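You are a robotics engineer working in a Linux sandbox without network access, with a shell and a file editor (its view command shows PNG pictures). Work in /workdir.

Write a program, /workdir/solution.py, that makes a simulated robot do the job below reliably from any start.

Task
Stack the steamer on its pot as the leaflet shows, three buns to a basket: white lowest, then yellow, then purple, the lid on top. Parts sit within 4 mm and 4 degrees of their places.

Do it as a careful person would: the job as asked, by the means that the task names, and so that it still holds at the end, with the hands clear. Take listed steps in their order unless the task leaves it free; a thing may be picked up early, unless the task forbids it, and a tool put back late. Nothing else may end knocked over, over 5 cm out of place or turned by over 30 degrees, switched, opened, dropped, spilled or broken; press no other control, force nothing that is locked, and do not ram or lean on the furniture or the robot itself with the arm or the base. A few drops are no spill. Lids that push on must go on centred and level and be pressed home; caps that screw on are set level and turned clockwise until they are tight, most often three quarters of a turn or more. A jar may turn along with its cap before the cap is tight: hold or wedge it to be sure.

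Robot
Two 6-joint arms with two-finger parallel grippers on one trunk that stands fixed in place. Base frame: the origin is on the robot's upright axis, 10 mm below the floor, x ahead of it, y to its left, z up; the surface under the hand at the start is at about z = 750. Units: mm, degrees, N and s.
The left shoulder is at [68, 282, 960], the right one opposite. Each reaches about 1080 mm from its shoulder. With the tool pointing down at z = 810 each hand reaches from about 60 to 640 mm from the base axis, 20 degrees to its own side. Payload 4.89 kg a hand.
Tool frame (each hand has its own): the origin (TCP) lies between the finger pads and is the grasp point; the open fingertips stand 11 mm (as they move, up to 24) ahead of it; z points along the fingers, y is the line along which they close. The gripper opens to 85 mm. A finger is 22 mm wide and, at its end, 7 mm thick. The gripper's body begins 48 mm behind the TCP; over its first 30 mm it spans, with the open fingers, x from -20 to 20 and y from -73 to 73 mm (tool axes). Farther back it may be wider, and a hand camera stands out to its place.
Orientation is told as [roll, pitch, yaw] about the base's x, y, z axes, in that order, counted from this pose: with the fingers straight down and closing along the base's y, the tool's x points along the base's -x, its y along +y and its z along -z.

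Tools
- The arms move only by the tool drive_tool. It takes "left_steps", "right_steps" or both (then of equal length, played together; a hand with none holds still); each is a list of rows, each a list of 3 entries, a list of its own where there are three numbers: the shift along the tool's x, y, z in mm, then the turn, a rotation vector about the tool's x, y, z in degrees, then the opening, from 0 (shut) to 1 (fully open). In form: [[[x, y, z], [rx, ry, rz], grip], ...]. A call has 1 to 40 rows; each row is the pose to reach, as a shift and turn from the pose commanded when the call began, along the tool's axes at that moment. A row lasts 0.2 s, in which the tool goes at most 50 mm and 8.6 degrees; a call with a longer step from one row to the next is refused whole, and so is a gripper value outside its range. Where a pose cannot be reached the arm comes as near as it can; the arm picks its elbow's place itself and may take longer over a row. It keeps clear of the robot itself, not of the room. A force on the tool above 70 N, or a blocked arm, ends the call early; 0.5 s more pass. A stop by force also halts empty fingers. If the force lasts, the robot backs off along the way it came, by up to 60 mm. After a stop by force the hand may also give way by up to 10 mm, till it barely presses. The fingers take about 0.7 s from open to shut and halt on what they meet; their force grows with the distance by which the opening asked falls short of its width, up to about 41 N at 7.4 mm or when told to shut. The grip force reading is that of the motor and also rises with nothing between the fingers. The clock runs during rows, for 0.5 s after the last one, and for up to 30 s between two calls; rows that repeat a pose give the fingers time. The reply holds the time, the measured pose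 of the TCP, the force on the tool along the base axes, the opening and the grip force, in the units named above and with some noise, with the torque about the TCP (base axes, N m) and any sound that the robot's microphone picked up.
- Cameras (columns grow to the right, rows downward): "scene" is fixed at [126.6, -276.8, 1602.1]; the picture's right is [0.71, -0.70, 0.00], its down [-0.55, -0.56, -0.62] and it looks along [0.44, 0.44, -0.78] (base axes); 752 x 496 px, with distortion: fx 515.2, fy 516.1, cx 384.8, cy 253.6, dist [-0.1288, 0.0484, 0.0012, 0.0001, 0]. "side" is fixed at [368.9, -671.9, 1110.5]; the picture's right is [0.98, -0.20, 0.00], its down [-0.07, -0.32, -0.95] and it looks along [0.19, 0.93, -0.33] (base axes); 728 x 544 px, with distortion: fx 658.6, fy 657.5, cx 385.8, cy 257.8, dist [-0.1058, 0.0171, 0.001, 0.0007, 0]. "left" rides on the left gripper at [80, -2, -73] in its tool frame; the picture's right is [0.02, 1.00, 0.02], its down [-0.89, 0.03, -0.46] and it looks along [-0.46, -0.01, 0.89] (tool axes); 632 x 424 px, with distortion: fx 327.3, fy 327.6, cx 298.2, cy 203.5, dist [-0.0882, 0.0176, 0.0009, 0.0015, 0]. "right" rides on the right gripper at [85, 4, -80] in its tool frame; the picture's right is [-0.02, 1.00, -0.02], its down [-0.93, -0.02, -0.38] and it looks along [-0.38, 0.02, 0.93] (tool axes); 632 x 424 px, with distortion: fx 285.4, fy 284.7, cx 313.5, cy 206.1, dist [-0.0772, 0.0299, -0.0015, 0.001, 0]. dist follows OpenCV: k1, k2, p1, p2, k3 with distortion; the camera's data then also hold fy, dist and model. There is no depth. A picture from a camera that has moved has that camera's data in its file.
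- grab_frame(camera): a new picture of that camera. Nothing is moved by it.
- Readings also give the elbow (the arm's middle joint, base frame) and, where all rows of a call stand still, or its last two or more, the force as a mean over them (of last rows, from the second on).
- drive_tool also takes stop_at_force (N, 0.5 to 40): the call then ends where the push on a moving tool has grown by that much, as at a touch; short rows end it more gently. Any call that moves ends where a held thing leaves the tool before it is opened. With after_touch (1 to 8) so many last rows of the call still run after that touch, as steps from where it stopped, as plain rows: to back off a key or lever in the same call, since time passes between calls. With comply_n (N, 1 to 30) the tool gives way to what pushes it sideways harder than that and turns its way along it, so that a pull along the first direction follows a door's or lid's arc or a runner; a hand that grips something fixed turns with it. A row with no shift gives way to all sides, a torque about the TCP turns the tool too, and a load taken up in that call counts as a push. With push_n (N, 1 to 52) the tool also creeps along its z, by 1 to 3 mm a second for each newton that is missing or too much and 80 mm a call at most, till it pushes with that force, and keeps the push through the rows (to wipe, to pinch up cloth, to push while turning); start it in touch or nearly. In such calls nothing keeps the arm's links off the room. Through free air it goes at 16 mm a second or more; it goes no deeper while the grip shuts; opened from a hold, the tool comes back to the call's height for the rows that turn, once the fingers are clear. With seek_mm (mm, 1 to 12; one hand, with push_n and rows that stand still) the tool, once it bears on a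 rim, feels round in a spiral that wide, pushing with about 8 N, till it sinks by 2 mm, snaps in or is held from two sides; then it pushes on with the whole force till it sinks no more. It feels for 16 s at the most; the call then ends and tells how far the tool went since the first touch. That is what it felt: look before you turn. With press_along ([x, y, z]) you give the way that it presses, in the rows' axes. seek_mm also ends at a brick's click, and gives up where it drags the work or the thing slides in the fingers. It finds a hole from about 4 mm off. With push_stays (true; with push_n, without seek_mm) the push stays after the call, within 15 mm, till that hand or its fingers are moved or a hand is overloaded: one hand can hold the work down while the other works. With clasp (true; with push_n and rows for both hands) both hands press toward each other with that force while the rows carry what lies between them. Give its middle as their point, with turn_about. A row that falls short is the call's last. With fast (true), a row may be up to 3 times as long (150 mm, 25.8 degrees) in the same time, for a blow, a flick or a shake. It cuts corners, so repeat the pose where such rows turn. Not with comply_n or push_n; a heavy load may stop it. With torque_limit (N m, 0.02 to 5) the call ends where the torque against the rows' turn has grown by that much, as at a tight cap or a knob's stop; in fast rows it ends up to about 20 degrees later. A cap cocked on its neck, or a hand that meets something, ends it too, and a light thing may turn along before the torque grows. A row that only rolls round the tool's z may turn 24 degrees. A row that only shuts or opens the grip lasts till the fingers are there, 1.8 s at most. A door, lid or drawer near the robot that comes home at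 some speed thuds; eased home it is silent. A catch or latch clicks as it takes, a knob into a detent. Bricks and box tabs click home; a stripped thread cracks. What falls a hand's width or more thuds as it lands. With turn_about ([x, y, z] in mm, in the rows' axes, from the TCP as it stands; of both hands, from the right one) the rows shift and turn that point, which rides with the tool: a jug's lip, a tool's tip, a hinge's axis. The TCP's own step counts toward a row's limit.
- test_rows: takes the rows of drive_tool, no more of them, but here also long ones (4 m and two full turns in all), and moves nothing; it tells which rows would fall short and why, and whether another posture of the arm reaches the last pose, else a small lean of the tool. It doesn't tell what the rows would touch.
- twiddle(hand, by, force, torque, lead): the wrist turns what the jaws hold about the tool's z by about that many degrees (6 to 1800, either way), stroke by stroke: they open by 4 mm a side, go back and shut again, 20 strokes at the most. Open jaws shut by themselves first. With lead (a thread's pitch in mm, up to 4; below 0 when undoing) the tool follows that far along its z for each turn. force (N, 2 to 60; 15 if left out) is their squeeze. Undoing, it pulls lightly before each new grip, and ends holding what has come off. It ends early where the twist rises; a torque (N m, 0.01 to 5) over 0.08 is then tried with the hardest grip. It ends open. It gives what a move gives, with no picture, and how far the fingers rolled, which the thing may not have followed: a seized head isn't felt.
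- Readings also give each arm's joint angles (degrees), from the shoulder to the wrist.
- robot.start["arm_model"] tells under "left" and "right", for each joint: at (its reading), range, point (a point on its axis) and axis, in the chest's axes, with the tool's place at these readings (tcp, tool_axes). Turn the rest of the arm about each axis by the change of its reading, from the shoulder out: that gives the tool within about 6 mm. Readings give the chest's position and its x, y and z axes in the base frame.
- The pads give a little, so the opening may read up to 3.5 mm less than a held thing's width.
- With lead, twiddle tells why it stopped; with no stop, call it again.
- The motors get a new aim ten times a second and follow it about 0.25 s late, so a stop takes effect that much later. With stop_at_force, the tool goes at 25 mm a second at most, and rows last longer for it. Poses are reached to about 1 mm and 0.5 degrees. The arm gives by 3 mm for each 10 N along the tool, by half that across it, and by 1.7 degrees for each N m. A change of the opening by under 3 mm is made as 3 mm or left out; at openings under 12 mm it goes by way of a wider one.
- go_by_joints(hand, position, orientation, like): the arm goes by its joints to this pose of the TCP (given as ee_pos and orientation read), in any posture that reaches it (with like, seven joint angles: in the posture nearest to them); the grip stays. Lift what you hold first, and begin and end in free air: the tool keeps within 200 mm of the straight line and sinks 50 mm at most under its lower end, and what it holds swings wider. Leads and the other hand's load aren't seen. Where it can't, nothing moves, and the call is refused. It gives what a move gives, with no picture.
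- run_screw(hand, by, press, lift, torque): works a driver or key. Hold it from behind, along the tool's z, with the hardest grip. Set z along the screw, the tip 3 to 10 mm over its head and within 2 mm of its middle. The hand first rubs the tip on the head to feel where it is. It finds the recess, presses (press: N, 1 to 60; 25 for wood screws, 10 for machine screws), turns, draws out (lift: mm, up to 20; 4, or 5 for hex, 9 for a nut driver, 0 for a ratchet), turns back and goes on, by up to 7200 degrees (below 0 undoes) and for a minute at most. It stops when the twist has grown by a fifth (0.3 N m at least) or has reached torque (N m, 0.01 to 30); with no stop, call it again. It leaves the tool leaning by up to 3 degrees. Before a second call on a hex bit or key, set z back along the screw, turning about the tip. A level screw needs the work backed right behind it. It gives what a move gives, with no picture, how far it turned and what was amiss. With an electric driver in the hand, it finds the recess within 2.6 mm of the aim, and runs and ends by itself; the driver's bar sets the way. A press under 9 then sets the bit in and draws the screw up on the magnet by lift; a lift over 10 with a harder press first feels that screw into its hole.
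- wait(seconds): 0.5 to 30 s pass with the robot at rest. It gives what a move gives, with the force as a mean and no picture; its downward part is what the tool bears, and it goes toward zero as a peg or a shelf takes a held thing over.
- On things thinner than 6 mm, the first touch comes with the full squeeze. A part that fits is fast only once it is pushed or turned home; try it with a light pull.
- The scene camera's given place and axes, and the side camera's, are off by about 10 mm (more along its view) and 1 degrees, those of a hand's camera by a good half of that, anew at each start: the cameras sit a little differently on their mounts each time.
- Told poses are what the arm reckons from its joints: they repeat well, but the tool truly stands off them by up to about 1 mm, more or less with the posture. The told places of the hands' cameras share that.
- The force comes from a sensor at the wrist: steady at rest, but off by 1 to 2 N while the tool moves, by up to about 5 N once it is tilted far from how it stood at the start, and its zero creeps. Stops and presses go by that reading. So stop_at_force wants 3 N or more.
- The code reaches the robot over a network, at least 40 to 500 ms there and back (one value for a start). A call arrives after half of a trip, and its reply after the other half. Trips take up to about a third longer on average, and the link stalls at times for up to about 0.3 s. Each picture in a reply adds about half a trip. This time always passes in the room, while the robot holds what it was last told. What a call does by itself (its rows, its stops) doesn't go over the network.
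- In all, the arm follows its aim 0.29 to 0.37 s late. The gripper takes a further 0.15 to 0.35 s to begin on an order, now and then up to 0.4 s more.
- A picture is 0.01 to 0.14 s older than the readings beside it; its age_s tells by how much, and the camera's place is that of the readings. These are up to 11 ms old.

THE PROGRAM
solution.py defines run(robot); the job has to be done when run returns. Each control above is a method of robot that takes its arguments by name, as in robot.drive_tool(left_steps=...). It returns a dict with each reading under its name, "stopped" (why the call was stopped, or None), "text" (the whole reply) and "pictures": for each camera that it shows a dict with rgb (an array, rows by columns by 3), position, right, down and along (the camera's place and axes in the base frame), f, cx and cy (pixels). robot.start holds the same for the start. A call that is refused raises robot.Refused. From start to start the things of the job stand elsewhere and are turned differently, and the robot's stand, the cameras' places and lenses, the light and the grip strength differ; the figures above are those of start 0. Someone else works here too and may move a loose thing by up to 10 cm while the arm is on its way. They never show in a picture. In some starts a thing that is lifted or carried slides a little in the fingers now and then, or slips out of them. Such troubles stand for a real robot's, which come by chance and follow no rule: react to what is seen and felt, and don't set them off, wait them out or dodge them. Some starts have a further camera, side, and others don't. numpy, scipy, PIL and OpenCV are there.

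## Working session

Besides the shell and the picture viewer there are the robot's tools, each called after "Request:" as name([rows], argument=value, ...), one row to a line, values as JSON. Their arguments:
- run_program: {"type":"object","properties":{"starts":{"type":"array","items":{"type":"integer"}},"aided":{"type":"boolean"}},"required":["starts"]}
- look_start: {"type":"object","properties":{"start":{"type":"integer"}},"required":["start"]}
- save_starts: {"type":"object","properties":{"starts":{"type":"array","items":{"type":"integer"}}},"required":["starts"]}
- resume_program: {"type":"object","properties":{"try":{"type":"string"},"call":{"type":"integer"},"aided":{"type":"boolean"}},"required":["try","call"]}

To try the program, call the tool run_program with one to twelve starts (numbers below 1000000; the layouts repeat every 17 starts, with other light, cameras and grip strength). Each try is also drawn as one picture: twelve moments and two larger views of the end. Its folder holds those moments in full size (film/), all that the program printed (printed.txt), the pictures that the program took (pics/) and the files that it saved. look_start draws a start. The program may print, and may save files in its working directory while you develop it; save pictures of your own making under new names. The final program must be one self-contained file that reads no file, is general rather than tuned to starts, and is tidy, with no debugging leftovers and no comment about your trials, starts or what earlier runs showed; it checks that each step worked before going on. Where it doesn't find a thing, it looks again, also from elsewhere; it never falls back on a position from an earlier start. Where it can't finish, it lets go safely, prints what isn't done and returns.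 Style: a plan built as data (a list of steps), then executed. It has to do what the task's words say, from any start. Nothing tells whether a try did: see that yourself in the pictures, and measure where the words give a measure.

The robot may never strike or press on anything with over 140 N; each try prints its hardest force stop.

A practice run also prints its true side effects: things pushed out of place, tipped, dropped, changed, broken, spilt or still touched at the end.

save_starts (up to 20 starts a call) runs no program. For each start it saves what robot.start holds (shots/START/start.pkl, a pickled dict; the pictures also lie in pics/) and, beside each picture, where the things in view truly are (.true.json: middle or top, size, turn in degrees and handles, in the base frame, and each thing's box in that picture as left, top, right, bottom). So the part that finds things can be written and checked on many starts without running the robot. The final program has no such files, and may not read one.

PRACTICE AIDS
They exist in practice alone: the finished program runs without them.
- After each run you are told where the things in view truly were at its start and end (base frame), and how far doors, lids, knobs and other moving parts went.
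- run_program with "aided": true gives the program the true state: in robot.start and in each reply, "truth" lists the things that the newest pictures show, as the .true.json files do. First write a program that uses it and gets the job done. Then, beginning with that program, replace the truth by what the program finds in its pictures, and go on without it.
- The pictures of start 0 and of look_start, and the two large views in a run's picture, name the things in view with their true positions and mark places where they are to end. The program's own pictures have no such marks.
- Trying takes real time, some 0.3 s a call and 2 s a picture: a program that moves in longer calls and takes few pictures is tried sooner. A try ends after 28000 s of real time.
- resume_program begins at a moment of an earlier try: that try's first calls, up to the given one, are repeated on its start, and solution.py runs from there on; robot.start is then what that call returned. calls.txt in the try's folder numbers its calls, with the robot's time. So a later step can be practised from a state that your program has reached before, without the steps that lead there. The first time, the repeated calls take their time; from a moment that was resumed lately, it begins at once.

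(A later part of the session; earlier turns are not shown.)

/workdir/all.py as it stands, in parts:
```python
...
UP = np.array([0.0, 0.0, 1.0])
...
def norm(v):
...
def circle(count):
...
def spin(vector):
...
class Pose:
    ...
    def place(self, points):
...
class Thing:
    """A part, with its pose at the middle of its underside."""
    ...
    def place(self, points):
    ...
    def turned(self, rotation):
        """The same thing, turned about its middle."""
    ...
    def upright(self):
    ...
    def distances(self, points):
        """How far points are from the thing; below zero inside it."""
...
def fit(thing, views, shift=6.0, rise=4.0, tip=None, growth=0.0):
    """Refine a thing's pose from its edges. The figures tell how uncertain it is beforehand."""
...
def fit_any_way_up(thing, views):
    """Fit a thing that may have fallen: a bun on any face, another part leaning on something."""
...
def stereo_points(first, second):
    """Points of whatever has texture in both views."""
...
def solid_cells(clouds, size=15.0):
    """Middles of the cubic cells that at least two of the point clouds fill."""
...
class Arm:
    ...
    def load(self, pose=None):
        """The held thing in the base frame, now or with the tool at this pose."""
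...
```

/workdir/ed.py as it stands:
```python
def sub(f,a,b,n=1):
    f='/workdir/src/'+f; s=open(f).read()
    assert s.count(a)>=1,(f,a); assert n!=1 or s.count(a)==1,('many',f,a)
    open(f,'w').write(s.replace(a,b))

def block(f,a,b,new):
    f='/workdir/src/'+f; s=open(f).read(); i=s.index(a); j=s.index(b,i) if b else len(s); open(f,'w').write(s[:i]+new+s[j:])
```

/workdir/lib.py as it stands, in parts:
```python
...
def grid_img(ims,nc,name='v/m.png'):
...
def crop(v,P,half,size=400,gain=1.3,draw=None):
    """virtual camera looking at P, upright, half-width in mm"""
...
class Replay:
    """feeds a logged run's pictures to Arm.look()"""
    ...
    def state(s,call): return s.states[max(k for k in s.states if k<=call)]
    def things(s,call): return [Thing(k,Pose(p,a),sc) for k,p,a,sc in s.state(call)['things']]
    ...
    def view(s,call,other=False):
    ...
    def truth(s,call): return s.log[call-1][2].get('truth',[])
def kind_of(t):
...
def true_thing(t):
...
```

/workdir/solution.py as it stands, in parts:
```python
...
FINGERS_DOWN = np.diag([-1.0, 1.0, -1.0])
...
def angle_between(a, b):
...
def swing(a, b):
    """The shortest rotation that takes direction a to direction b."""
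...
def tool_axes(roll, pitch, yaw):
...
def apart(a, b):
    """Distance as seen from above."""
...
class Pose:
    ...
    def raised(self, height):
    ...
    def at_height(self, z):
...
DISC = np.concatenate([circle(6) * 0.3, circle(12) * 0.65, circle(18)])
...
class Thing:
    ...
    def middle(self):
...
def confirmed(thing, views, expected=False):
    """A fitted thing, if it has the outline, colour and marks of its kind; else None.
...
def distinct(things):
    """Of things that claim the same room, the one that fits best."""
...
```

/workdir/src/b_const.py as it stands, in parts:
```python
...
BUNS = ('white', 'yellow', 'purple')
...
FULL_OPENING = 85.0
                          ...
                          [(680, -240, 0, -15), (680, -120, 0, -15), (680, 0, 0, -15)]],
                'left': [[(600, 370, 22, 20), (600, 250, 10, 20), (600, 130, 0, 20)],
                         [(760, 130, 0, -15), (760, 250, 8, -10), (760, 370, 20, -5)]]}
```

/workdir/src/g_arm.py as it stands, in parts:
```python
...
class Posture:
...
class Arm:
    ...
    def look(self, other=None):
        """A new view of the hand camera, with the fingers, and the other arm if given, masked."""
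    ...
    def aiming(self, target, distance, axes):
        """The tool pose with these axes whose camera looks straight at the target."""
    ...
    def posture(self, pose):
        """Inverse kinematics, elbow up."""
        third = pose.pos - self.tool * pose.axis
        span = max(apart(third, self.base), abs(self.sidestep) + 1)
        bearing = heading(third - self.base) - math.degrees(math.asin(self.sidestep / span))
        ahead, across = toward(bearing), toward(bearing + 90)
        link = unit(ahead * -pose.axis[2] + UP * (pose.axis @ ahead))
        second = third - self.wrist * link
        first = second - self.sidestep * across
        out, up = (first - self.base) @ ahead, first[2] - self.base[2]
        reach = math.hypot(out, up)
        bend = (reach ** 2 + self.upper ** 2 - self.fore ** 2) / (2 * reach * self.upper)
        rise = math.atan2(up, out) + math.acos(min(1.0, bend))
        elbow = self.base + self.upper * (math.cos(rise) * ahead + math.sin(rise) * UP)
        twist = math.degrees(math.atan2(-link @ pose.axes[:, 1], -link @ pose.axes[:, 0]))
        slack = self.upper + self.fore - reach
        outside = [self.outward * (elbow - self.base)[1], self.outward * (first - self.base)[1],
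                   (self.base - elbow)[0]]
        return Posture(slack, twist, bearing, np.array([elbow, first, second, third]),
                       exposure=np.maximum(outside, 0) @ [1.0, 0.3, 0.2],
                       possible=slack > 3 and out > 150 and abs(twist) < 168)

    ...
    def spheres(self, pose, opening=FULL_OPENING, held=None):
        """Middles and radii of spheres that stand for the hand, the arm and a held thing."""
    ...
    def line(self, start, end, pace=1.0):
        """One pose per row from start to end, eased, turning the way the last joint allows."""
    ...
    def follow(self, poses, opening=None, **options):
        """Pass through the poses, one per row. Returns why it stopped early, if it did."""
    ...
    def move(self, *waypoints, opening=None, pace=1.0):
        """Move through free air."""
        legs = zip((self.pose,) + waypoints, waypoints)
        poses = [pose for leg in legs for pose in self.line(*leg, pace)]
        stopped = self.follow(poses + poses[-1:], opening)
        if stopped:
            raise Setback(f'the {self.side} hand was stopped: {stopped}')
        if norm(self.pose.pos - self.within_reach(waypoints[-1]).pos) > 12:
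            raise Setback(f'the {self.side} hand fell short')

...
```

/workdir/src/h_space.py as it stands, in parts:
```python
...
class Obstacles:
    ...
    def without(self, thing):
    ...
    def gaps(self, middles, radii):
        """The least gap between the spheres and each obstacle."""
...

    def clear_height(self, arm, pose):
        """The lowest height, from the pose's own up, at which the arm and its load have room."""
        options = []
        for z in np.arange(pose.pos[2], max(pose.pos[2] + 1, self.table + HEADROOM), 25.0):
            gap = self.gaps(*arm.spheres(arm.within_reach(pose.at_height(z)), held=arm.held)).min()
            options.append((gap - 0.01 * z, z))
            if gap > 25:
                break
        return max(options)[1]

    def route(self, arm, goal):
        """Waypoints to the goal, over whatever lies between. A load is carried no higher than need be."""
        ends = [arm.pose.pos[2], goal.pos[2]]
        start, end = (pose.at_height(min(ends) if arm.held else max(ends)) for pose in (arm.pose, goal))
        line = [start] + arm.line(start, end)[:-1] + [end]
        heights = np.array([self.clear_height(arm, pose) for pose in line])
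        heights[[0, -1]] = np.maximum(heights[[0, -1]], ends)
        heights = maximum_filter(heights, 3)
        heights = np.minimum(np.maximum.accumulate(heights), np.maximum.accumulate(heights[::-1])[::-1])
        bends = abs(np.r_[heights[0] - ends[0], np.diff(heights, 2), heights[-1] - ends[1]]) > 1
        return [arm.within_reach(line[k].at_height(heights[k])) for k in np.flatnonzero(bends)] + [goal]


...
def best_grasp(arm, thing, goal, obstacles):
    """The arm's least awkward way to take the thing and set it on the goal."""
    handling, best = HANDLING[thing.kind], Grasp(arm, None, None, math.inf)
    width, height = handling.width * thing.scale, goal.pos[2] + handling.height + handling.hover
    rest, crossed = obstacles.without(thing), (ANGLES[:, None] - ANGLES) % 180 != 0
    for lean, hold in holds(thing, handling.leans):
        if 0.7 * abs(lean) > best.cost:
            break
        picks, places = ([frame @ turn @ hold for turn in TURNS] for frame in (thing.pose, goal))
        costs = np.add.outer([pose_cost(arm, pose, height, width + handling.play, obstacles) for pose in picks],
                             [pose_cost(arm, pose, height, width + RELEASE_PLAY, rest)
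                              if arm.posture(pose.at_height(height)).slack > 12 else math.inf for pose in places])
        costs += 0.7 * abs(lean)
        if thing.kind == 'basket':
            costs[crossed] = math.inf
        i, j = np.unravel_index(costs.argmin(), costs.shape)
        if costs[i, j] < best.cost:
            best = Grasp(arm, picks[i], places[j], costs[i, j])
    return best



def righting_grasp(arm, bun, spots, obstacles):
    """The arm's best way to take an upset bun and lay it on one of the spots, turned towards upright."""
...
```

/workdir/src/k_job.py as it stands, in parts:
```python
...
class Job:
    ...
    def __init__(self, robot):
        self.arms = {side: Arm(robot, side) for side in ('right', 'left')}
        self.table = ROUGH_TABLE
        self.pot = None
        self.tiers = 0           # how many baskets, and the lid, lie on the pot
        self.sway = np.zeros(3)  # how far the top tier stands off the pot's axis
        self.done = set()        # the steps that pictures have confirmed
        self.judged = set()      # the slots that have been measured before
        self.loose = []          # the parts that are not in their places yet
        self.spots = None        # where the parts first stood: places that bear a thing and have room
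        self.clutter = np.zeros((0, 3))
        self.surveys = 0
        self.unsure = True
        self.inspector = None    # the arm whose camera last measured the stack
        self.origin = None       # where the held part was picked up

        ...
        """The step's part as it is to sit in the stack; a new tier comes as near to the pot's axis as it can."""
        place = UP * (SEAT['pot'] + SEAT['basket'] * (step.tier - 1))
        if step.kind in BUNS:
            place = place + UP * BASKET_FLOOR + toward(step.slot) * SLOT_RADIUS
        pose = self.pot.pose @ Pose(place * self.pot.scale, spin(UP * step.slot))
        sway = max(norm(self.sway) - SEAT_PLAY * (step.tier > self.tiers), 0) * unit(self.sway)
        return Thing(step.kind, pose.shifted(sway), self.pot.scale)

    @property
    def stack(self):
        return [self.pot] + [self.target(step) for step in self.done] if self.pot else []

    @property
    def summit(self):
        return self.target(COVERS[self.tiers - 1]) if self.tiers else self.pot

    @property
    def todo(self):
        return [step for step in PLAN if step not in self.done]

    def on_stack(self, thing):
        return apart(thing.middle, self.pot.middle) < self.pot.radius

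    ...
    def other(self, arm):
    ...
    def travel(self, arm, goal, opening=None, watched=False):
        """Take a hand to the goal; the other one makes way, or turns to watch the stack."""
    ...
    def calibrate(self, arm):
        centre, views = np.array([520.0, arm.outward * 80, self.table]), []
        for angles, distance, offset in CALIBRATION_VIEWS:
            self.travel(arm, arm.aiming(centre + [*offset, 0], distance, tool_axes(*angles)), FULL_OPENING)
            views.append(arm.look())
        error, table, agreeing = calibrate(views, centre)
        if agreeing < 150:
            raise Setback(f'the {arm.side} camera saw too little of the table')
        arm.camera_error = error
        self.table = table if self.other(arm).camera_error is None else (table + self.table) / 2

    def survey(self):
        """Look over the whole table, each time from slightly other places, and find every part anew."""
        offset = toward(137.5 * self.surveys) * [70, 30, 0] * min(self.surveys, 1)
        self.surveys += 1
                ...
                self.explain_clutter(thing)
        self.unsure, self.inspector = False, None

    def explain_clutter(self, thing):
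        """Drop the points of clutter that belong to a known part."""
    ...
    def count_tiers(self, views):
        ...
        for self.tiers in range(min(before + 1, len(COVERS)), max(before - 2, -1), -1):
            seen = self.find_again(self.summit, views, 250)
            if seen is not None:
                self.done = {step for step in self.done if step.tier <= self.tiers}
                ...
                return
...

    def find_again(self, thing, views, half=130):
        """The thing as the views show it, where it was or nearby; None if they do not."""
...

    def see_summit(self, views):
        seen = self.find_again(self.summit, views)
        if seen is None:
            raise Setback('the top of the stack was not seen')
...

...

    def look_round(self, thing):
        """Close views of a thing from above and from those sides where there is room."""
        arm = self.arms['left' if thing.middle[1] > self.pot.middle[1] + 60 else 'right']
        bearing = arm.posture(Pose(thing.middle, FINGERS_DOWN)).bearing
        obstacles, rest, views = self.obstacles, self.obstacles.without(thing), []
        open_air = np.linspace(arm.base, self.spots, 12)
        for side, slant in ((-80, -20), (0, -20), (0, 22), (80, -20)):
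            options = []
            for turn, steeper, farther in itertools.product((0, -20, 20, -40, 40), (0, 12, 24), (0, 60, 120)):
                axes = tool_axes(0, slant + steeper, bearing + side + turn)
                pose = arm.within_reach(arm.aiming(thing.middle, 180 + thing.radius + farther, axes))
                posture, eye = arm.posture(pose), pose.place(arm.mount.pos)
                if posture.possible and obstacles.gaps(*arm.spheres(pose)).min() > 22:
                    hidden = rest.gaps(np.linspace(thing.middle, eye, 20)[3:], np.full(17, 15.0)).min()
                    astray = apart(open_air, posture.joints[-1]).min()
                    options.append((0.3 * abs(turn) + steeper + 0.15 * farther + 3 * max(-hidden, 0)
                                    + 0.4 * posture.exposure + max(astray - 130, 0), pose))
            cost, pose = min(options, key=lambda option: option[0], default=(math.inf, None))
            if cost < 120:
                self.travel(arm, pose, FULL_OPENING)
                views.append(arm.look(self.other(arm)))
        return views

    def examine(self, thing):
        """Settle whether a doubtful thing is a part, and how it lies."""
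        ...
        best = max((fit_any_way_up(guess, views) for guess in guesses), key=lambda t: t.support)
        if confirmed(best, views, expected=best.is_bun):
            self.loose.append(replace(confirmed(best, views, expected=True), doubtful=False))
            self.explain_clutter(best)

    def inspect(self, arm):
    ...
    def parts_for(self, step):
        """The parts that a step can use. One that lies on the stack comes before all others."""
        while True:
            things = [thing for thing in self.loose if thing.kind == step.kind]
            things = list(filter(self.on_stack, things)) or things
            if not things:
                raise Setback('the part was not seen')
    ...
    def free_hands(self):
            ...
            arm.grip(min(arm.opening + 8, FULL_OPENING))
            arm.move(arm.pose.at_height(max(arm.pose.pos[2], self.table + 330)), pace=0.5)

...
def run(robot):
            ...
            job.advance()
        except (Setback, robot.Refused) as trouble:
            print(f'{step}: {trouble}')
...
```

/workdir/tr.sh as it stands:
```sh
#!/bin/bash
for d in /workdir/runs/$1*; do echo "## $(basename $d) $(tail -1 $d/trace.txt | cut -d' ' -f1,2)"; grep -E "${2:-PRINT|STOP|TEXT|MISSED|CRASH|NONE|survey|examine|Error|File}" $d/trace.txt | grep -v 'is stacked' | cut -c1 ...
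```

```bash
cd /workdir && cat > t27.py <<'E'
import pickle,numpy as np
for n in range(17):
    s=pickle.load(open(f'shots/{n}/start.pkl','rb'))
    print(n,s['left_ee_pos'],s['left_elbow'],s['right_ee_pos'],s['right_elbow'],[ (k,np.round(p['position']).tolist()) for k,p in s['pictures'].items() if k in('scene','side')])
E
python3 t27.py; python3 t13.py '[5,6,8,10,13,16]'; cat truth.py
```

```text
0 [597.8, 318.3, 1108.0] [101.2, 414.8, 1383.0] [578.0, -140.4, 1031.5] [149.0, -387.9, 1374.1] [('scene', [127.0, -277.0, 1602.0]), ('side', [369.0, -672.0, 1110.0])]
1 [526.4, 299.5, 1051.6] [40.9, 411.9, 1385.2] [601.9, -133.8, 1034.0] [171.1, -383.1, 1369.2] [('scene', [-166.0, -380.0, 2233.0]), ('side', [-93.0, -752.0, 1177.0])]
2 [643.3, 270.2, 1035.1] [166.1, 409.9, 1372.0] [598.0, -324.8, 1074.9] [103.9, -416.0, 1383.1] [('scene', [237.0, -182.0, 1638.0]), ('side', [-360.0, -982.0, 1521.0])]
3 [465.4, 403.9, 1060.0] [-35.9, 383.0, 1372.0] [591.7, -96.5, 1058.5] [172.1, -374.0, 1367.0] [('scene', [999.0, -608.0, 1680.0]), ('side', [19.0, -662.0, 1373.0])]
4 [503.6, 246.8, 1117.6] [24.9, 416.0, 1384.1] [500.2, -252.1, 1098.7] [22.1, -416.0, 1383.1] [('scene', [299.0, -150.0, 1717.0]), ('side', [448.0, -708.0, 1179.0])]
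5 [512.7, 403.6, 1027.7] [21.1, 402.1, 1382.9] [558.0, -55.2, 1019.6] [171.2, -362.9, 1366.1] [('scene', [898.0, -812.0, 1549.0]), ('side', [213.0, -517.0, 1202.0])]
6 [543.5, 137.5, 1035.2] [120.9, 395.0, 1380.2] [557.6, -372.0, 1083.6] [54.9, -411.8, 1385.0] [('scene', [720.0, -834.0, 1853.0]), ('side', [-13.0, -500.0, 1216.0])]
7 [616.4, 370.1, 1091.5] [114.1, 421.1, 1382.1] [652.0, -299.7, 1057.3] [164.1, -414.8, 1371.9] [('scene', [272.0, -439.0, 1565.0]), ('side', [-182.0, -1158.0, 1603.0])]
8 [587.4, 205.7, 1108.9] [120.0, 403.8, 1380.1] [553.7, -220.1, 1068.5] [89.0, -409.1, 1384.0] [('scene', [690.0, -628.0, 1428.0]), ('side', [40.0, -862.0, 1391.0])]
9 [659.3, 266.9, 1078.5] [175.1, 409.0, 1369.0] [582.1, -294.8, 1097.1] [90.0, -414.0, 1384.1] [('scene', [-108.0, -353.0, 1804.0]), ('side', [351.0, -714.0, 1154.0])]
10 [570.6, 323.9, 1077.4] [76.0, 414.2, 1385.0] [537.1, -160.8, 1067.9] [98.0, -402.9, 1383.2] [('scene', [724.0, -544.0, 1505.0]), ('side', [63.0, -580.0, 1099.0])]
11 [506.0, 419.2, 1050.1] [8.0, 396.1, 1381.0] [552.3, -96.8, 1085.8] [137.0, -384.0, 1376.9] [('scene', [973.0, -381.0, 1390.0]), ('side', [-37.0, -683.0, 1368.0])]
12 [627.6, 442.8, 992.4] [145.1, 437.0, 1376.0] [548.4, -116.6, 1085.8] [124.1, -391.1, 1379.0] [('scene', [655.0, -412.0, 1558.0]), ('side', [189.0, -540.0, 1152.0])]
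13 [688.8, 256.4, 1002.0] [218.9, 405.9, 1354.2] [527.3, -189.7, 1081.5] [74.9, -409.9, 1385.0] [('scene', [634.0, -625.0, 1440.0]), ('side', [35.0, -957.0, 1204.0])]
14 [616.9, 371.6, 1080.8] [115.1, 422.0, 1381.0] [549.1, -113.2, 1087.6] [126.9, -390.0, 1378.9] [('scene', [768.0, -453.0, 1590.0]), ('side', [242.0, -871.0, 1414.0])]
15 [633.4, 302.5, 1104.1] [138.9, 415.1, 1378.0] [667.0, -308.0, 1037.3] [181.0, -416.9, 1368.0] [('scene', [259.0, -56.0, 1693.0]), ('side', [-741.0, -148.0, 1624.0])]
16 [592.2, 197.3, 1086.5] [130.0, 401.1, 1379.0] [686.4, -333.7, 1060.6] [191.0, -423.0, 1364.0] [('scene', [197.0, -258.0, 1633.0]), ('side', [-81.0, -852.0, 1292.0])]
5 4 bL c5 l0 s409 e10 g10|wR c25 l20 g8|wR c15 l20 g8|wR c17 l20 g8|bL c12 l0 s179 e30 g11|yR c30 l-10 g4|yR c17 l20 g8|yR c17 l20 g8|bL c18 l0 s459 e81 g11|pR c31 l-10 g4|pR c31 l10 g4|pR c17 l20 g8|lL c61 l-30 s302 e143 g12
6 4 bL c1 l0 s142 e0 g11|wR c36 l-10 g3|wR c18 l20 g7|wR c19 l20 g7|bL c12 l0 s297 e34 g11|yR c36 l-10 g3|yR c17 l20 g7|yR c19 l20 g7|bL c9 l0 s111 e23 g11|pR c37 l-10 g3|pR c17 l20 g7|pR c18 l20 g7|lL c0 l0 s279 e0 g13
8 4 bL c0 l0 s288 e0 g11|wR c30 l-10 g4|wR c17 l20 g8|wR c17 l20 g8|bL c1 l0 s72 e0 g11|yR c30 l-10 g4|yR c16 l20 g8|yR c17 l20 g8|bL c24 l0 s316 e80 g11|pR c30 l-10 g4|pR c17 l20 g8|pR c17 l20 g8|lL c32 l-40 s144 e6 g10
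10 4 bL c1 l0 s130 e0 g11|wR c26 l20 g8|wR c17 l20 g8|wR c20 l20 g8|bL c17 l0 s453 e85 g11|yR c26 l20 g8|yR c16 l20 g8|yR c19 l20 g8|bL c40 l0 s242 e118 g11|pR c26 l20 g8|pR c16 l20 g8|pR c19 l20 g8|lL c7 l0 s369 e28 g13
13 4 bL c1 l0 s283 e0 g11|wR c28 l20 g8|wR c17 l20 g8|wR c18 l20 g8|bL c1 l0 s116 e0 g11|yR c28 l20 g8|yR c17 l20 g8|yR c18 l20 g8|bL c20 l0 s389 e77 g11|pR c66 l-20 g2|pR c19 l20 g8|pR c18 l20 g8|lL c33 l-40 s170 e9 g9
16 3 bL c0 l0 s314 e0 g10|wR c25 l20 g8|wR c15 l20 g8|wR c18 l20 g8|bL c0 l0 s70 e0 g10|yR c24 l20 g8|yR c15 l20 g8|yR c18 l20 g8|bL c12 l0 s260 e37 g11|pR c26 l20 g8|pR c15 l20 g8|pR c18 l20 g8|lL c22 l-30 s143 e0 g11
import json,glob
def truth(s):
    out={}
    for f in sorted(glob.glob(f'/workdir/shots/{s}/pics/*.true.json')):
        for t in json.load(open(f))['things']:
            out[(t['name'],tuple(t.get('centre',t.get('top',[]))))]=t
    return list(out.values())
```

```bash
cd /workdir && ls runs | tr '\n' ' '; ./tr.sh 015_start108 'PRINT|STOP|TEXT|MISSED|CRASH|NONE|survey|examine|==' 170 60; ./tr.sh 015_start114 'PRINT|STOP|TEXT|MISSED|CRASH|NONE|survey|examine|==' 170 30
```

```text
002_start0 004_start0 005_start0 006_start10 006_start11 006_start12 006_start14 006_start15 006_start16 006_start19 006_start21 007_start16 008_start0 008_start7 009_start0 009_start14 009_start4 010_start0 010_start17 011_start0 012_start4 013_start11 013_start14 014_start104 014_start105 014_start111 014_start113 014_start117 014_start118 015_start103 015_start107 015_start108 015_start114 016_start108 017_start108 ## 015_start108 219 338s
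54 86s survey 746.32 1001 [654.2  19.5 746. ] bbblpppwwwyyy 416
58 101s ==  basket on tier 1 0.00
67 121s PRINT DROP basket 171 96
67 121s PRINT basket on tier 1: dropped
97 160s  again basket NONE
97 160s survey 746.32 1001 [654.5  19.3 745.4] bblpppwwwyyy 360
102 174s ==  basket on tier 1 0.00
123 214s  again basket NONE
123 214s PRINT basket on tier 1: the top of the stack was not seen
128 223s STOP stopped in row 10 (left hand): the arm was blocked; the commanded pose is now the measured one
128 223s TEXT the left forearm leant on something, up to 27 N
128 223s PRINT basket on tier 1: the left hand was stopped: stopped in row 10 (left hand): the arm was blocked; the commanded pose is now the measured one
129 225s TEXT the left forearm leant on something, up to 12 N
130 226s TEXT the left forearm leant on something, up to 13 N
131 227s TEXT the left forearm leant on something, up to 13 N
132 229s TEXT the left forearm leant on something, up to 15 N
133 232s TEXT the left forearm leant on something, up to 12 N
135 235s TEXT the left forearm leant on something, up to 19 N
137 237s TEXT the left forearm leant on something, up to 16 N
139 240s TEXT the left forearm leant on something, up to 13 N
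141 242s TEXT the left forearm leant on something, up to 12 N
143 244s TEXT the left forearm leant on something, up to 11 N
145 247s TEXT the left forearm leant on something, up to 18 N
157 260s  again basket NONE
157 260s  again basket NONE
157 260s  again pot NONE
157 260s PRINT basket on tier 1: the stack was not seen
186 295s  again basket NONE
186 295s  again basket NONE
186 295s  again pot NONE
186 295s PRINT basket on tier 1: the stack was not seen
215 330s  again basket NONE
215 330s  again basket NONE
215 330s  again pot NONE
215 330s PRINT basket on tier 1: the stack was not seen
219 338s PRINT Not done: basket on tier 1, white bun in basket 1, white bun in basket 1, white bun in basket 1, basket on tier 2, yellow bun in basket 2, yellow bun in ba
## 015_start114 977 1805s
54 86s survey 730.67 935 [607.8 204.8 732. ] bbblpppwwwyyy 493
58 100s ==  basket on tier 1 0.00
67 117s PRINT DROP basket 191 51
67 117s PRINT basket on tier 1: dropped
97 155s  again basket NONE
97 155s survey 730.67 935 [607.6 204.9 731.6] Bbblpppwwwyyy 475
101 167s ==  basket on tier 1 0.00
114 192s PRINT basket on tier 1: the part was not seen in the fingers
148 245s  again basket NONE
148 245s survey 730.67 935 [607.6 205.  731.4] Bbblpppwwwyyy 540
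152 258s ==  basket on tier 1 0.00
164 283s PRINT basket on tier 1: the part met something on the way down
198 336s  again basket NONE
198 336s survey 730.67 935 [607.5 204.7 731.4] Bbblpppwwwyyy 604
202 348s ==  basket on tier 1 0.00
223 386s ==  white bun in basket 1 150
233 408s TEXT heard: thud
234 410s PRINT DROP white 185 25
234 410s PRINT white bun in basket 1: dropped
263 446s  again basket NONE
263 446s survey 730.67 935 [607.9 204.6 731.1] BPPWblpwwyyy 506
267 458s ==  white bun in basket 1 150
289 500s ==  white bun in basket 1 270
298 518s PRINT DROP white 186 130
298 518s PRINT white bun in basket 1: dropped
327 555s  again basket NONE
327 555s survey 730.67 935 [607.9 204.6 731.3] BPPWWblpyyy 638
331 567s ==  white bun in basket 1 270
340 584s examine white [517. -13. 759.] 0.93 -> 0.93 | err [-0.8  0.7 -0.2] tilt 160.2/160
351 614s ==  white bun in basket 1 270
```

```bash
cd /workdir && cat > t28.py <<'E'
from lib import *
ims=[]
for run,a,b in (('015_start108',68,97),('015_start108',130,157),('015_start114',68,97)):
    R=Replay(run); pot=R.things(b)[0]
    K=[c for c in R.calls if a<=c<=b]
    print(run,K,[(t['name'],t['centre'],t['tilt']) for t in R.truth(K[-4]) if 'basket' in t['name']])
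    for c in (K[0],K[5],K[7],K[8]): ims.append(crop(R.view(c,True),pot.middle+UP*20,190,300))
grid_img(ims,4)
E
python3 t28.py
```

```text
015_start108 [74, 76, 78, 80, 82, 84, 86, 88, 91, 93, 95, 97] [('bamboo steamer basket', [870.0, 394.0, 785.0], 0), ('bamboo steamer basket', [690.0, 415.0, 785.0], 0), ('bamboo steamer basket', [767.0, 63.0, 815.0], 34)]
015_start108 [134, 136, 138, 140, 142, 144, 146, 148, 151, 153, 155, 157] [('bamboo steamer basket', [870.0, 394.0, 785.0], 0), ('bamboo steamer basket', [654.0, 21.0, 871.0], 29), ('bamboo steamer basket', [783.0, 70.0, 814.0], 32), ('green basket board', [779.0, 310.0, 750.0], 0)]
015_start114 [74, 76, 78, 80, 82, 84, 86, 88, 91, 93, 95, 97] [('bamboo steamer basket', [692.0, 606.0, 766.0], 0), ('bamboo steamer basket', [572.0, 315.0, 799.0], 30), ('bamboo steamer basket', [749.0, 414.0, 766.0], 0)]
```

View /workdir/v/m.png

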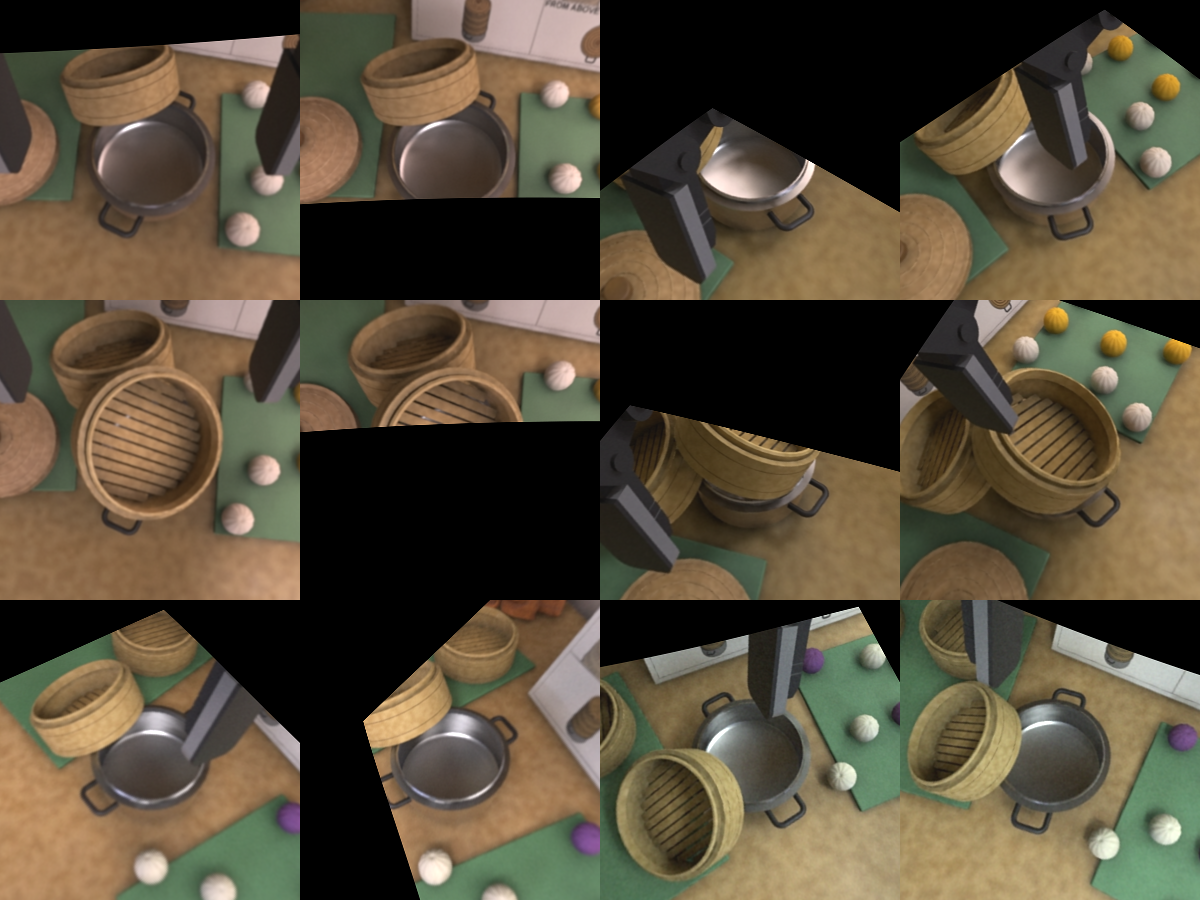

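```bash
cd /workdir && cat > t29.py <<'E'
from lib import *
def survey(R,end):
    K=[c for c in R.calls if c<=end][-12:]; V=[R.view(c,True) for c in K]
    clouds=[stereo_points(V[i],V[i+1]) for i in (0,1,3,4,6,7,9,10)]
    T={}
    for c in K:
        for t in R.truth(c):
            if kind_of(t) in('basket','lid'): T[tuple(t['centre'])]=t
    return V,solid_cells(clouds),list(T.values())
if __name__=='__main__':
  ims=[]
  for run,end in (('015_start108',97),('015_start108',157),('015_start108',186),('015_start114',97),('015_start114',148),('015_start114',198)):
    R=Replay(run); st=R.state(end); first=R.state(54)['clutter']; tb=st['table']
    V,C,T=survey(R,end); C=C[(C[:,2]>tb+25)&(C[:,2]<tb+300)]
    im=np.zeros((400,400,3),np.uint8); px=lambda p:(int((700-p[1])/2.5),int((1200-p[0])/2.5))
    old=cKDTree(first).query(C)[0]<25
    for p,o in sorted(zip(C,old),key=lambda x:x[0][2]): h=int(min(255,(p[2]-tb)*1.6+40)); cv2.circle(im,px(p),3,(0,0,h) if o else (h,h,0),-1)
    for t in T: cv2.circle(im,px(t['centre']),32,(255,0,0) if t['tilt']>3 else (0,255,0),1)
    ims.append(im)
  grid_img(ims,3)
E
python3 t29.py
```

```text
(no output)
```

View /workdir/v/m.png

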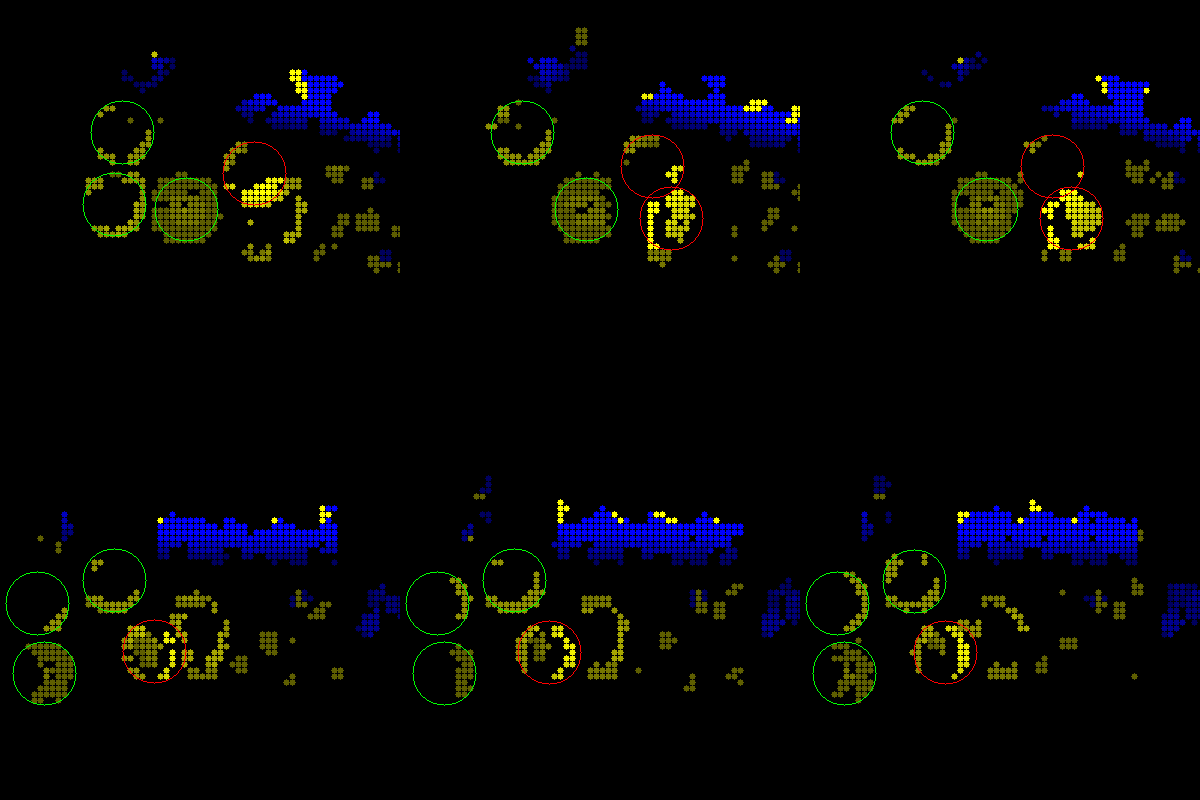

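```bash
cd /workdir && cat > t30.py <<'E'
from t29 import *
def any2(thing,views,shift,rise):
    tilts={0: 1, 18: 6, 36: 10}
    fits = [fit(thing.upright().turned(spin(tilt * axis)), views, shift, rise, 10)
            for tilt, count in tilts.items() for axis in circle(count)]
    for k,s,t in ((6,10,8),(3,4,3)):
        fits = [fit(rough, views, s, s, t) for rough in sorted(fits, key=lambda t: t.support)[-k:]]
    return max(fits,key=lambda t:t.support)
for run,end in (('015_start108',97),('015_start108',157),('015_start108',186),('015_start114',97),('015_start114',148),('015_start114',198)):
    R=Replay(run); st=R.state(end); first=R.state(54)['clutter']; tb=st['table']; TH=R.things(end)
    V,C,T=survey(R,end); C=C[(C[:,2]>tb+25)&(C[:,2]<tb+300)]
    C=C[cKDTree(first).query(C)[0]>25]
    known=[TH[0]]+[t for t in TH if t.is_bun]+[true_thing(t) for t in T if t['tilt']<3]
    for t in known: C=C[t.distances(C)>20]
    near=cdist(C,C)<110; c=C[near[near.sum(1).argmax()]]; mid=(c.min(0)+c.max(0))/2
    th=Thing('basket',Pose(mid-UP*42),TH[0].scale)
    tr=min([t for t in T if t['tilt']>3],key=lambda t:norm(mid-t['centre']))
    print(run,end,len(c),mid-tr['centre'],c.mean(0)-tr['centre'],tr['tilt'])
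    for f in (lambda:fit_any_way_up(th,V),lambda:any2(th,V,12,12),lambda:any2(th,V,20,15)):
        t0=time.time(); b=f(); print('   ',round(time.time()-t0,1),b.place(UP*30)-tr['centre'],round(b.tilt),round(b.support,2))
E
python3 t30.py
```

```text
015_start108 97 46 [-9.5 12.  25. ] [-29.39   5.8   37.72] 34
    4.6 [ 0.77  0.36 -0.11] 33 0.75
    5.0 [ 0.75  0.34 -0.08] 33 0.75
    5.0 [ 0.75  0.35 -0.08] 33 0.75
015_start108 157 40 [36.   1.5 21.5] [40.12  2.62  4.25] 29
    4.1 [ 0.58  0.43 -0.49] 29 0.88
    4.6 [ 0.59  0.42 -0.47] 29 0.88
    4.3 [ 0.59  0.42 -0.46] 29 0.88
015_start108 186 42 [21.   9.  21.5] [9.93 6.5  7.93] 29
    4.1 [ 0.52  0.5  -0.36] 29 0.89
    4.6 [ 0.53  0.51 -0.36] 29 0.88
    4.6 [ 0.52  0.5  -0.34] 29 0.89
015_start114 97 56 [-2. 15. 11.] [ 4.96 20.89 -2.66] 30
    4.3 [0.64 0.78 0.72] 29 0.78
    4.7 [0.65 0.81 0.68] 29 0.78
    4.7 [0.66 0.81 0.68] 29 0.78
015_start114 148 46 [ 0.  11.5 12. ] [ 9.13 14.43 12.33] 28
    4.1 [0.44 1.1  0.06] 28 0.81
    4.5 [0.44 1.1  0.06] 28 0.81
    4.5 [0.42 1.1  0.07] 28 0.82
015_start114 198 41 [ 9.5 15.5 13. ] [17.37  6.9  15.93] 27
    4.3 [0.84 0.62 0.18] 27 0.81
    4.6 [0.84 0.62 0.18] 27 0.81
    4.6 [0.84 0.62 0.18] 27 0.81
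```

```bash
cd /workdir && rm -rf src_bak2 && cp -r src src_bak2 && cat > e1.py <<'E'
from ed import *
sub('g_arm.py','''        outside = [self.outward * (elbow - self.base)[1], self.outward * (first - self.base)[1],
                   (self.base - elbow)[0]]
        return Posture(slack, twist, bearing, np.array([elbow, first, second, third]),
                       exposure=np.maximum(outside, 0) @ [1.0, 0.3, 0.2],
''','''        forward, aside, _ = (np.linspace(elbow, first, 5) - self.base).T * [[1], [self.outward], [1]]
        beside_shoulder = np.minimum(160 - forward, aside + 35).max()
        return Posture(slack, twist, bearing, np.array([elbow, first, second, third]),
                       exposure=np.maximum([beside_shoulder, aside[0], aside[-1]], 0) @ [4.0, 0.3, 0.3],
''')
sub('g_arm.py','''        """Move through free air."""
        legs = zip((self.pose,) + waypoints, waypoints)
        poses = [pose for leg in legs for pose in self.line(*leg, pace)]
        stopped = self.follow(poses + poses[-1:], opening)
        if stopped:
''','''        """Move through free air. Where something is in the way, back off from it."""
        start = self.pose
        poses = [pose for leg in zip((start,) + waypoints, waypoints) for pose in self.line(*leg, pace)]
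        stopped = self.follow(poses + poses[-1:], opening)
        if stopped:
            reached = np.argmin([norm(pose.pos - self.pose.pos) for pose in poses])
            self.follow(self.line(self.pose, ([start] * 2 + poses)[reached], 0.4))
''')
sub('b_const.py','[(600, 370, 22, 20), (600, 250, 10, 20), (600, 130, 0, 20)]','[(640, 360, 22, 26), (640, 240, 10, 26), (640, 120, 0, 26)]')
sub('k_job.py','np.array([520.0, arm.outward * 80, self.table])','np.array([525.0, -30.0, self.table])')
sub('k_job.py','[70, 30, 0]','[45, 25, 0]')
sub('h_space.py','''        """Waypoints to the goal, over whatever lies between. A load is carried no higher than need be."""
        ends = [arm.pose.pos[2], goal.pos[2]]
        start, end = (pose.at_height(min(ends) if arm.held else max(ends)) for pose in (arm.pose, goal))
''','''        """Waypoints to the goal, over whatever lies between.

        With a load, or where the elbow would swing back, the hand goes no higher than need be.
        """
        ends = [arm.pose.pos[2], goal.pos[2]]
        start, end = (pose.at_height(max(ends)) for pose in (arm.pose, goal))
        if arm.held or max(arm.posture(start).exposure, arm.posture(end).exposure) > 80:
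            start, end = start.at_height(min(ends)), end.at_height(min(ends))
''')
sub('h_space.py','''    return best



def righting''','''    return best


def righting''')
sub('k_job.py','''            arm.move(arm.pose.at_height(max(arm.pose.pos[2], self.table + 330)), pace=0.5)''',
'''            arm.move(arm.pose.raised(np.clip(self.table + 330 - arm.pose.pos[2], 0, 80)), pace=0.5)''')
block('k_job.py','    def look_round(self, thing):','    def examine(self, thing):','''    def look_round(self, thing):
        """Close views of a thing, from as different sides as there is room for and a clear sight."""
        arm = self.arms['left' if thing.middle[1] > self.pot.middle[1] + 60 else 'right']
        bearing = arm.posture(Pose(thing.middle, FINGERS_DOWN)).bearing
        obstacles, rest, options, chosen, views = self.obstacles, self.obstacles.without(thing), [], [], []
        open_air = np.linspace(arm.base, self.spots, 12)
        for turn, pitch, farther in itertools.product(range(-150, 151, 25), (-20, -6, 8, 22), (0, 60, 120)):
            pose = arm.aiming(thing.middle, 180 + thing.radius + farther, tool_axes(0, pitch, bearing + turn))
            posture, eye = arm.posture(pose), pose.place(arm.mount.pos)
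            if posture.possible and obstacles.gaps(*arm.spheres(pose)).min() > 22:
                cost = (0.1 * abs(turn) + 0.15 * farther + 250 * rest.hidden_share(thing, eye)
                        + 0.3 * posture.exposure + max(apart(open_air, posture.joints[-1]).min() - 130, 0))
                if cost < 130:
                    options.append((cost, turn, eye - thing.middle, pose))
        while options and len(chosen) < 4:
            costs = [cost + sum(2 * max(55 - angle_between(sight, taken), 0) for _, _, taken, _ in chosen)
                     for cost, _, sight, _ in options]
            chosen.append(options.pop(np.argmin(costs)))
        for *_, pose in sorted(chosen, key=lambda option: option[1]):
            self.travel(arm, pose, FULL_OPENING)
            views.append(arm.look(self.other(arm)))
        return views

''')
sub('h_space.py','''    def clear_height(self''','''    def hidden_share(self, thing, eye):
        """How much of a thing the parts hide from an eye."""
        face = thing.middle + thing.radius * DISC @ swing(UP, eye - thing.middle).T
        rays = np.linspace(face, eye, 50).reshape(-1, 3)
        return np.any([t.distances(rays).reshape(50, -1) < 0 for t in self.things], (0, 1)).mean()

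    def clear_height(self''')
sub('k_job.py','''        self.unsure, self.inspector = False, None

''','''        if self.fixtures is None:
            self.fixtures = self.clutter
        self.find_fallen(views)
        self.unsure, self.inspector = False, None

    def find_fallen(self, views):
        """Fit a missing basket or lid to the largest heap of clutter that was not there at first."""
        new = self.clutter[cdist(self.clutter, self.fixtures).min(1, initial=math.inf) > 25]
        for kind in self.missing:
            if kind not in BUNS and len(new) > 8:
                near = cdist(new, new) < 110
                heap = new[near[near.sum(1).argmax()]]
                guess = Thing(kind, Pose((heap.min(0) + heap.max(0)) / 2 - 50 * UP), self.pot.scale)
                self.adopt(confirmed(fit_any_way_up(guess, views), views))

    def adopt(self, thing):
        if thing is not None:
            self.loose = distinct(self.loose + [replace(thing, doubtful=False)])
            self.explain_clutter(thing)

''')
sub('k_job.py','''            self.loose.append(replace(confirmed(best, views, expected=True), doubtful=False))
            self.explain_clutter(best)
''','''            self.adopt(confirmed(best, views, expected=True))
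''')
sub('k_job.py','''        if confirmed(best, views, expected=best.is_bun):
            self.adopt(confirmed(best, views, expected=True))
''','''        self.adopt(confirmed(best, views, expected=best.is_bun))
''')
sub('k_job.py','''        self.clutter = np.zeros((0, 3))
''','''        self.clutter = np.zeros((0, 3))
        self.fixtures = None     # the clutter as it was at first
''')
sub('k_job.py','''    def on_stack(self, thing):''','''    @property
    def missing(self):
        return Counter(step.kind for step in self.todo) - Counter(t.kind for t in self.loose if not t.doubtful)

    def on_stack(self, thing):''')
sub('k_job.py','''        """The parts that a step can use. One that lies on the stack comes before all others."""''','''        """The parts that a step can use. One that lies or leans on the stack comes before all others."""''')
sub('k_job.py','''            things = list(filter(self.on_stack, things)) or things
''','''            things = [t for t in things if apart(t.middle, self.pot.middle) < self.pot.radius + t.radius - 12] or things
''')
sub('k_job.py','''            seen = self.find_again(self.summit, views, 250)
''','''            seen = self.find_again(self.summit, views, 250) or self.find_askew(views)
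''')
sub('k_job.py','''    def see_summit(self, views):
        seen = self.find_again(self.summit, views)
''','''    def find_askew(self, views):
        """The topmost part, if it lies aslant on the stack."""
        seen = confirmed(fit_any_way_up(self.summit, views), views) if self.tiers else None
        if seen and self.on_stack(seen) and abs(seen.middle[2] - self.summit.middle[2] - seen.tilt) < 22:
            return seen
        return None

    def see_summit(self, views):
        seen = self.find_again(self.summit, views) or self.find_askew(views)
''')
sub('k_job.py','except (Setback, robot.Refused) as trouble:','except Exception as trouble:',2)
E
python3 e1.py && ./mk.sh && python3 lint.py solution.py; python3 t13.py 'range(17)' | sed 's/|[wyp][RL][^|]*//g'; grep -h ' hold ' runs/014*/trace.txt | grep -E 'yaw' | awk -F'[][]' '{print $5}' | awk '{print $1}' | sort | tr '\n' ' '
```

```text
1569 solution.py
undefined set()
unused {'__str__', '__init__', '__matmul__'}
long []
0 6 bL c3 l0 s255 e5 g11|bR c28 l-33 s35 e0 g8|bL c26 l0 s223 e72 g11|lL c31 l40 s243 e5 g8
1 5 bL c1 l0 s194 e0 g11|bL c24 l0 s263 e64 g11|bL c22 l0 s112 e56 g11|lL c21 l30 s213 e0 g9
2 4 bL c1 l0 s133 e0 g11|bL c56 l-42 s33 e0 g4|bL c21 l-24 s65 e6 g10|lL c28 l-40 s76 e0 g8
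3 6 bL c25 l0 s193 e60 g11|bR c24 l-33 s41 e0 g8|bL c39 l0 s241 e106 g11|lL c71 l55 s269 e83 g9
4 4 bL c2 l0 s61 e0 g11|bL c19 l-24 s64 e0 g10|bL c24 l0 s81 e60 g11|lL c69 l-55 s28 e52 g6
5 5 bL c11 l0 s304 e16 g11|bL c11 l0 s221 e19 g11|bR c47 l-42 s40 e0 g5|lL c49 l15 s216 e95 g13
6 5 bL c1 l0 s142 e0 g11|bL c11 l0 s259 e22 g11|bL c5 l0 s111 e13 g11|lL c11 l15 s206 e0 g11
7 4 bL c10 l0 s299 e0 g7|bL c0 l0 s152 e0 g11|bL c39 l33 s244 e42 g8|lL c29 l0 s181 e76 g14
8 4 bL c0 l0 s288 e0 g11|bL c1 l0 s72 e0 g11|bL c20 l0 s258 e54 g11|lL c25 l0 s109 e65 g14
9 4 bL c2 l0 s135 e0 g11|bL c14 l0 s77 e36 g11|bL c19 l0 s247 e51 g11|lL c11 l-15 s96 e0 g10
10 5 bL c1 l0 s130 e0 g11|bL c80 l42 s258 e84 g4|bL c26 l0 s224 e66 g11|lL c21 l30 s236 e0 g10
11 6 bL c44 l33 s305 e24 g7|bL c38 l33 s139 e36 g8|bL c134 l24 s397 e203 g10|lL c59 l30 s249 e92 g8
12 5 bL c25 l33 s302 e0 g8|bL c13 l0 s262 e24 g11|bL c35 l0 s252 e93 g11|lL c67 l55 s268 e72 g7
13 4 bL c1 l0 s283 e0 g11|bL c1 l0 s116 e0 g11|bL c33 l12 s251 e64 g11|lL c25 l0 s145 e67 g13
14 5 bL c0 l0 s58 e0 g11|bL c34 l0 s266 e89 g11|bL c42 l0 s106 e103 g11|lL c17 l15 s257 e12 g12
15 4 bL c3 l0 s43 e0 g11|bL c11 l0 s95 e23 g11|bL c30 l-33 s52 e0 g8|lL c0 l0 s145 e0 g14
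16 4 bL c2 l0 s251 e3 g11|bL c0 l0 s70 e0 g10|bL c8 l0 s260 e21 g11|lL c20 l-15 s121 e21 g13
0.86 0.87 0.91 0.93 0.93 0.93 0.94 0.94 0.94 0.95 0.95 0.95 0.95 0.95 0.96 0.96 0.96 0.97 0.97 0.97 0.97 0.97 0.97 0.97 0.97 0.97 0.97 0.97 0.97 0.97 0.97 0.97 0.97 0.98 0.98 0.98 
```

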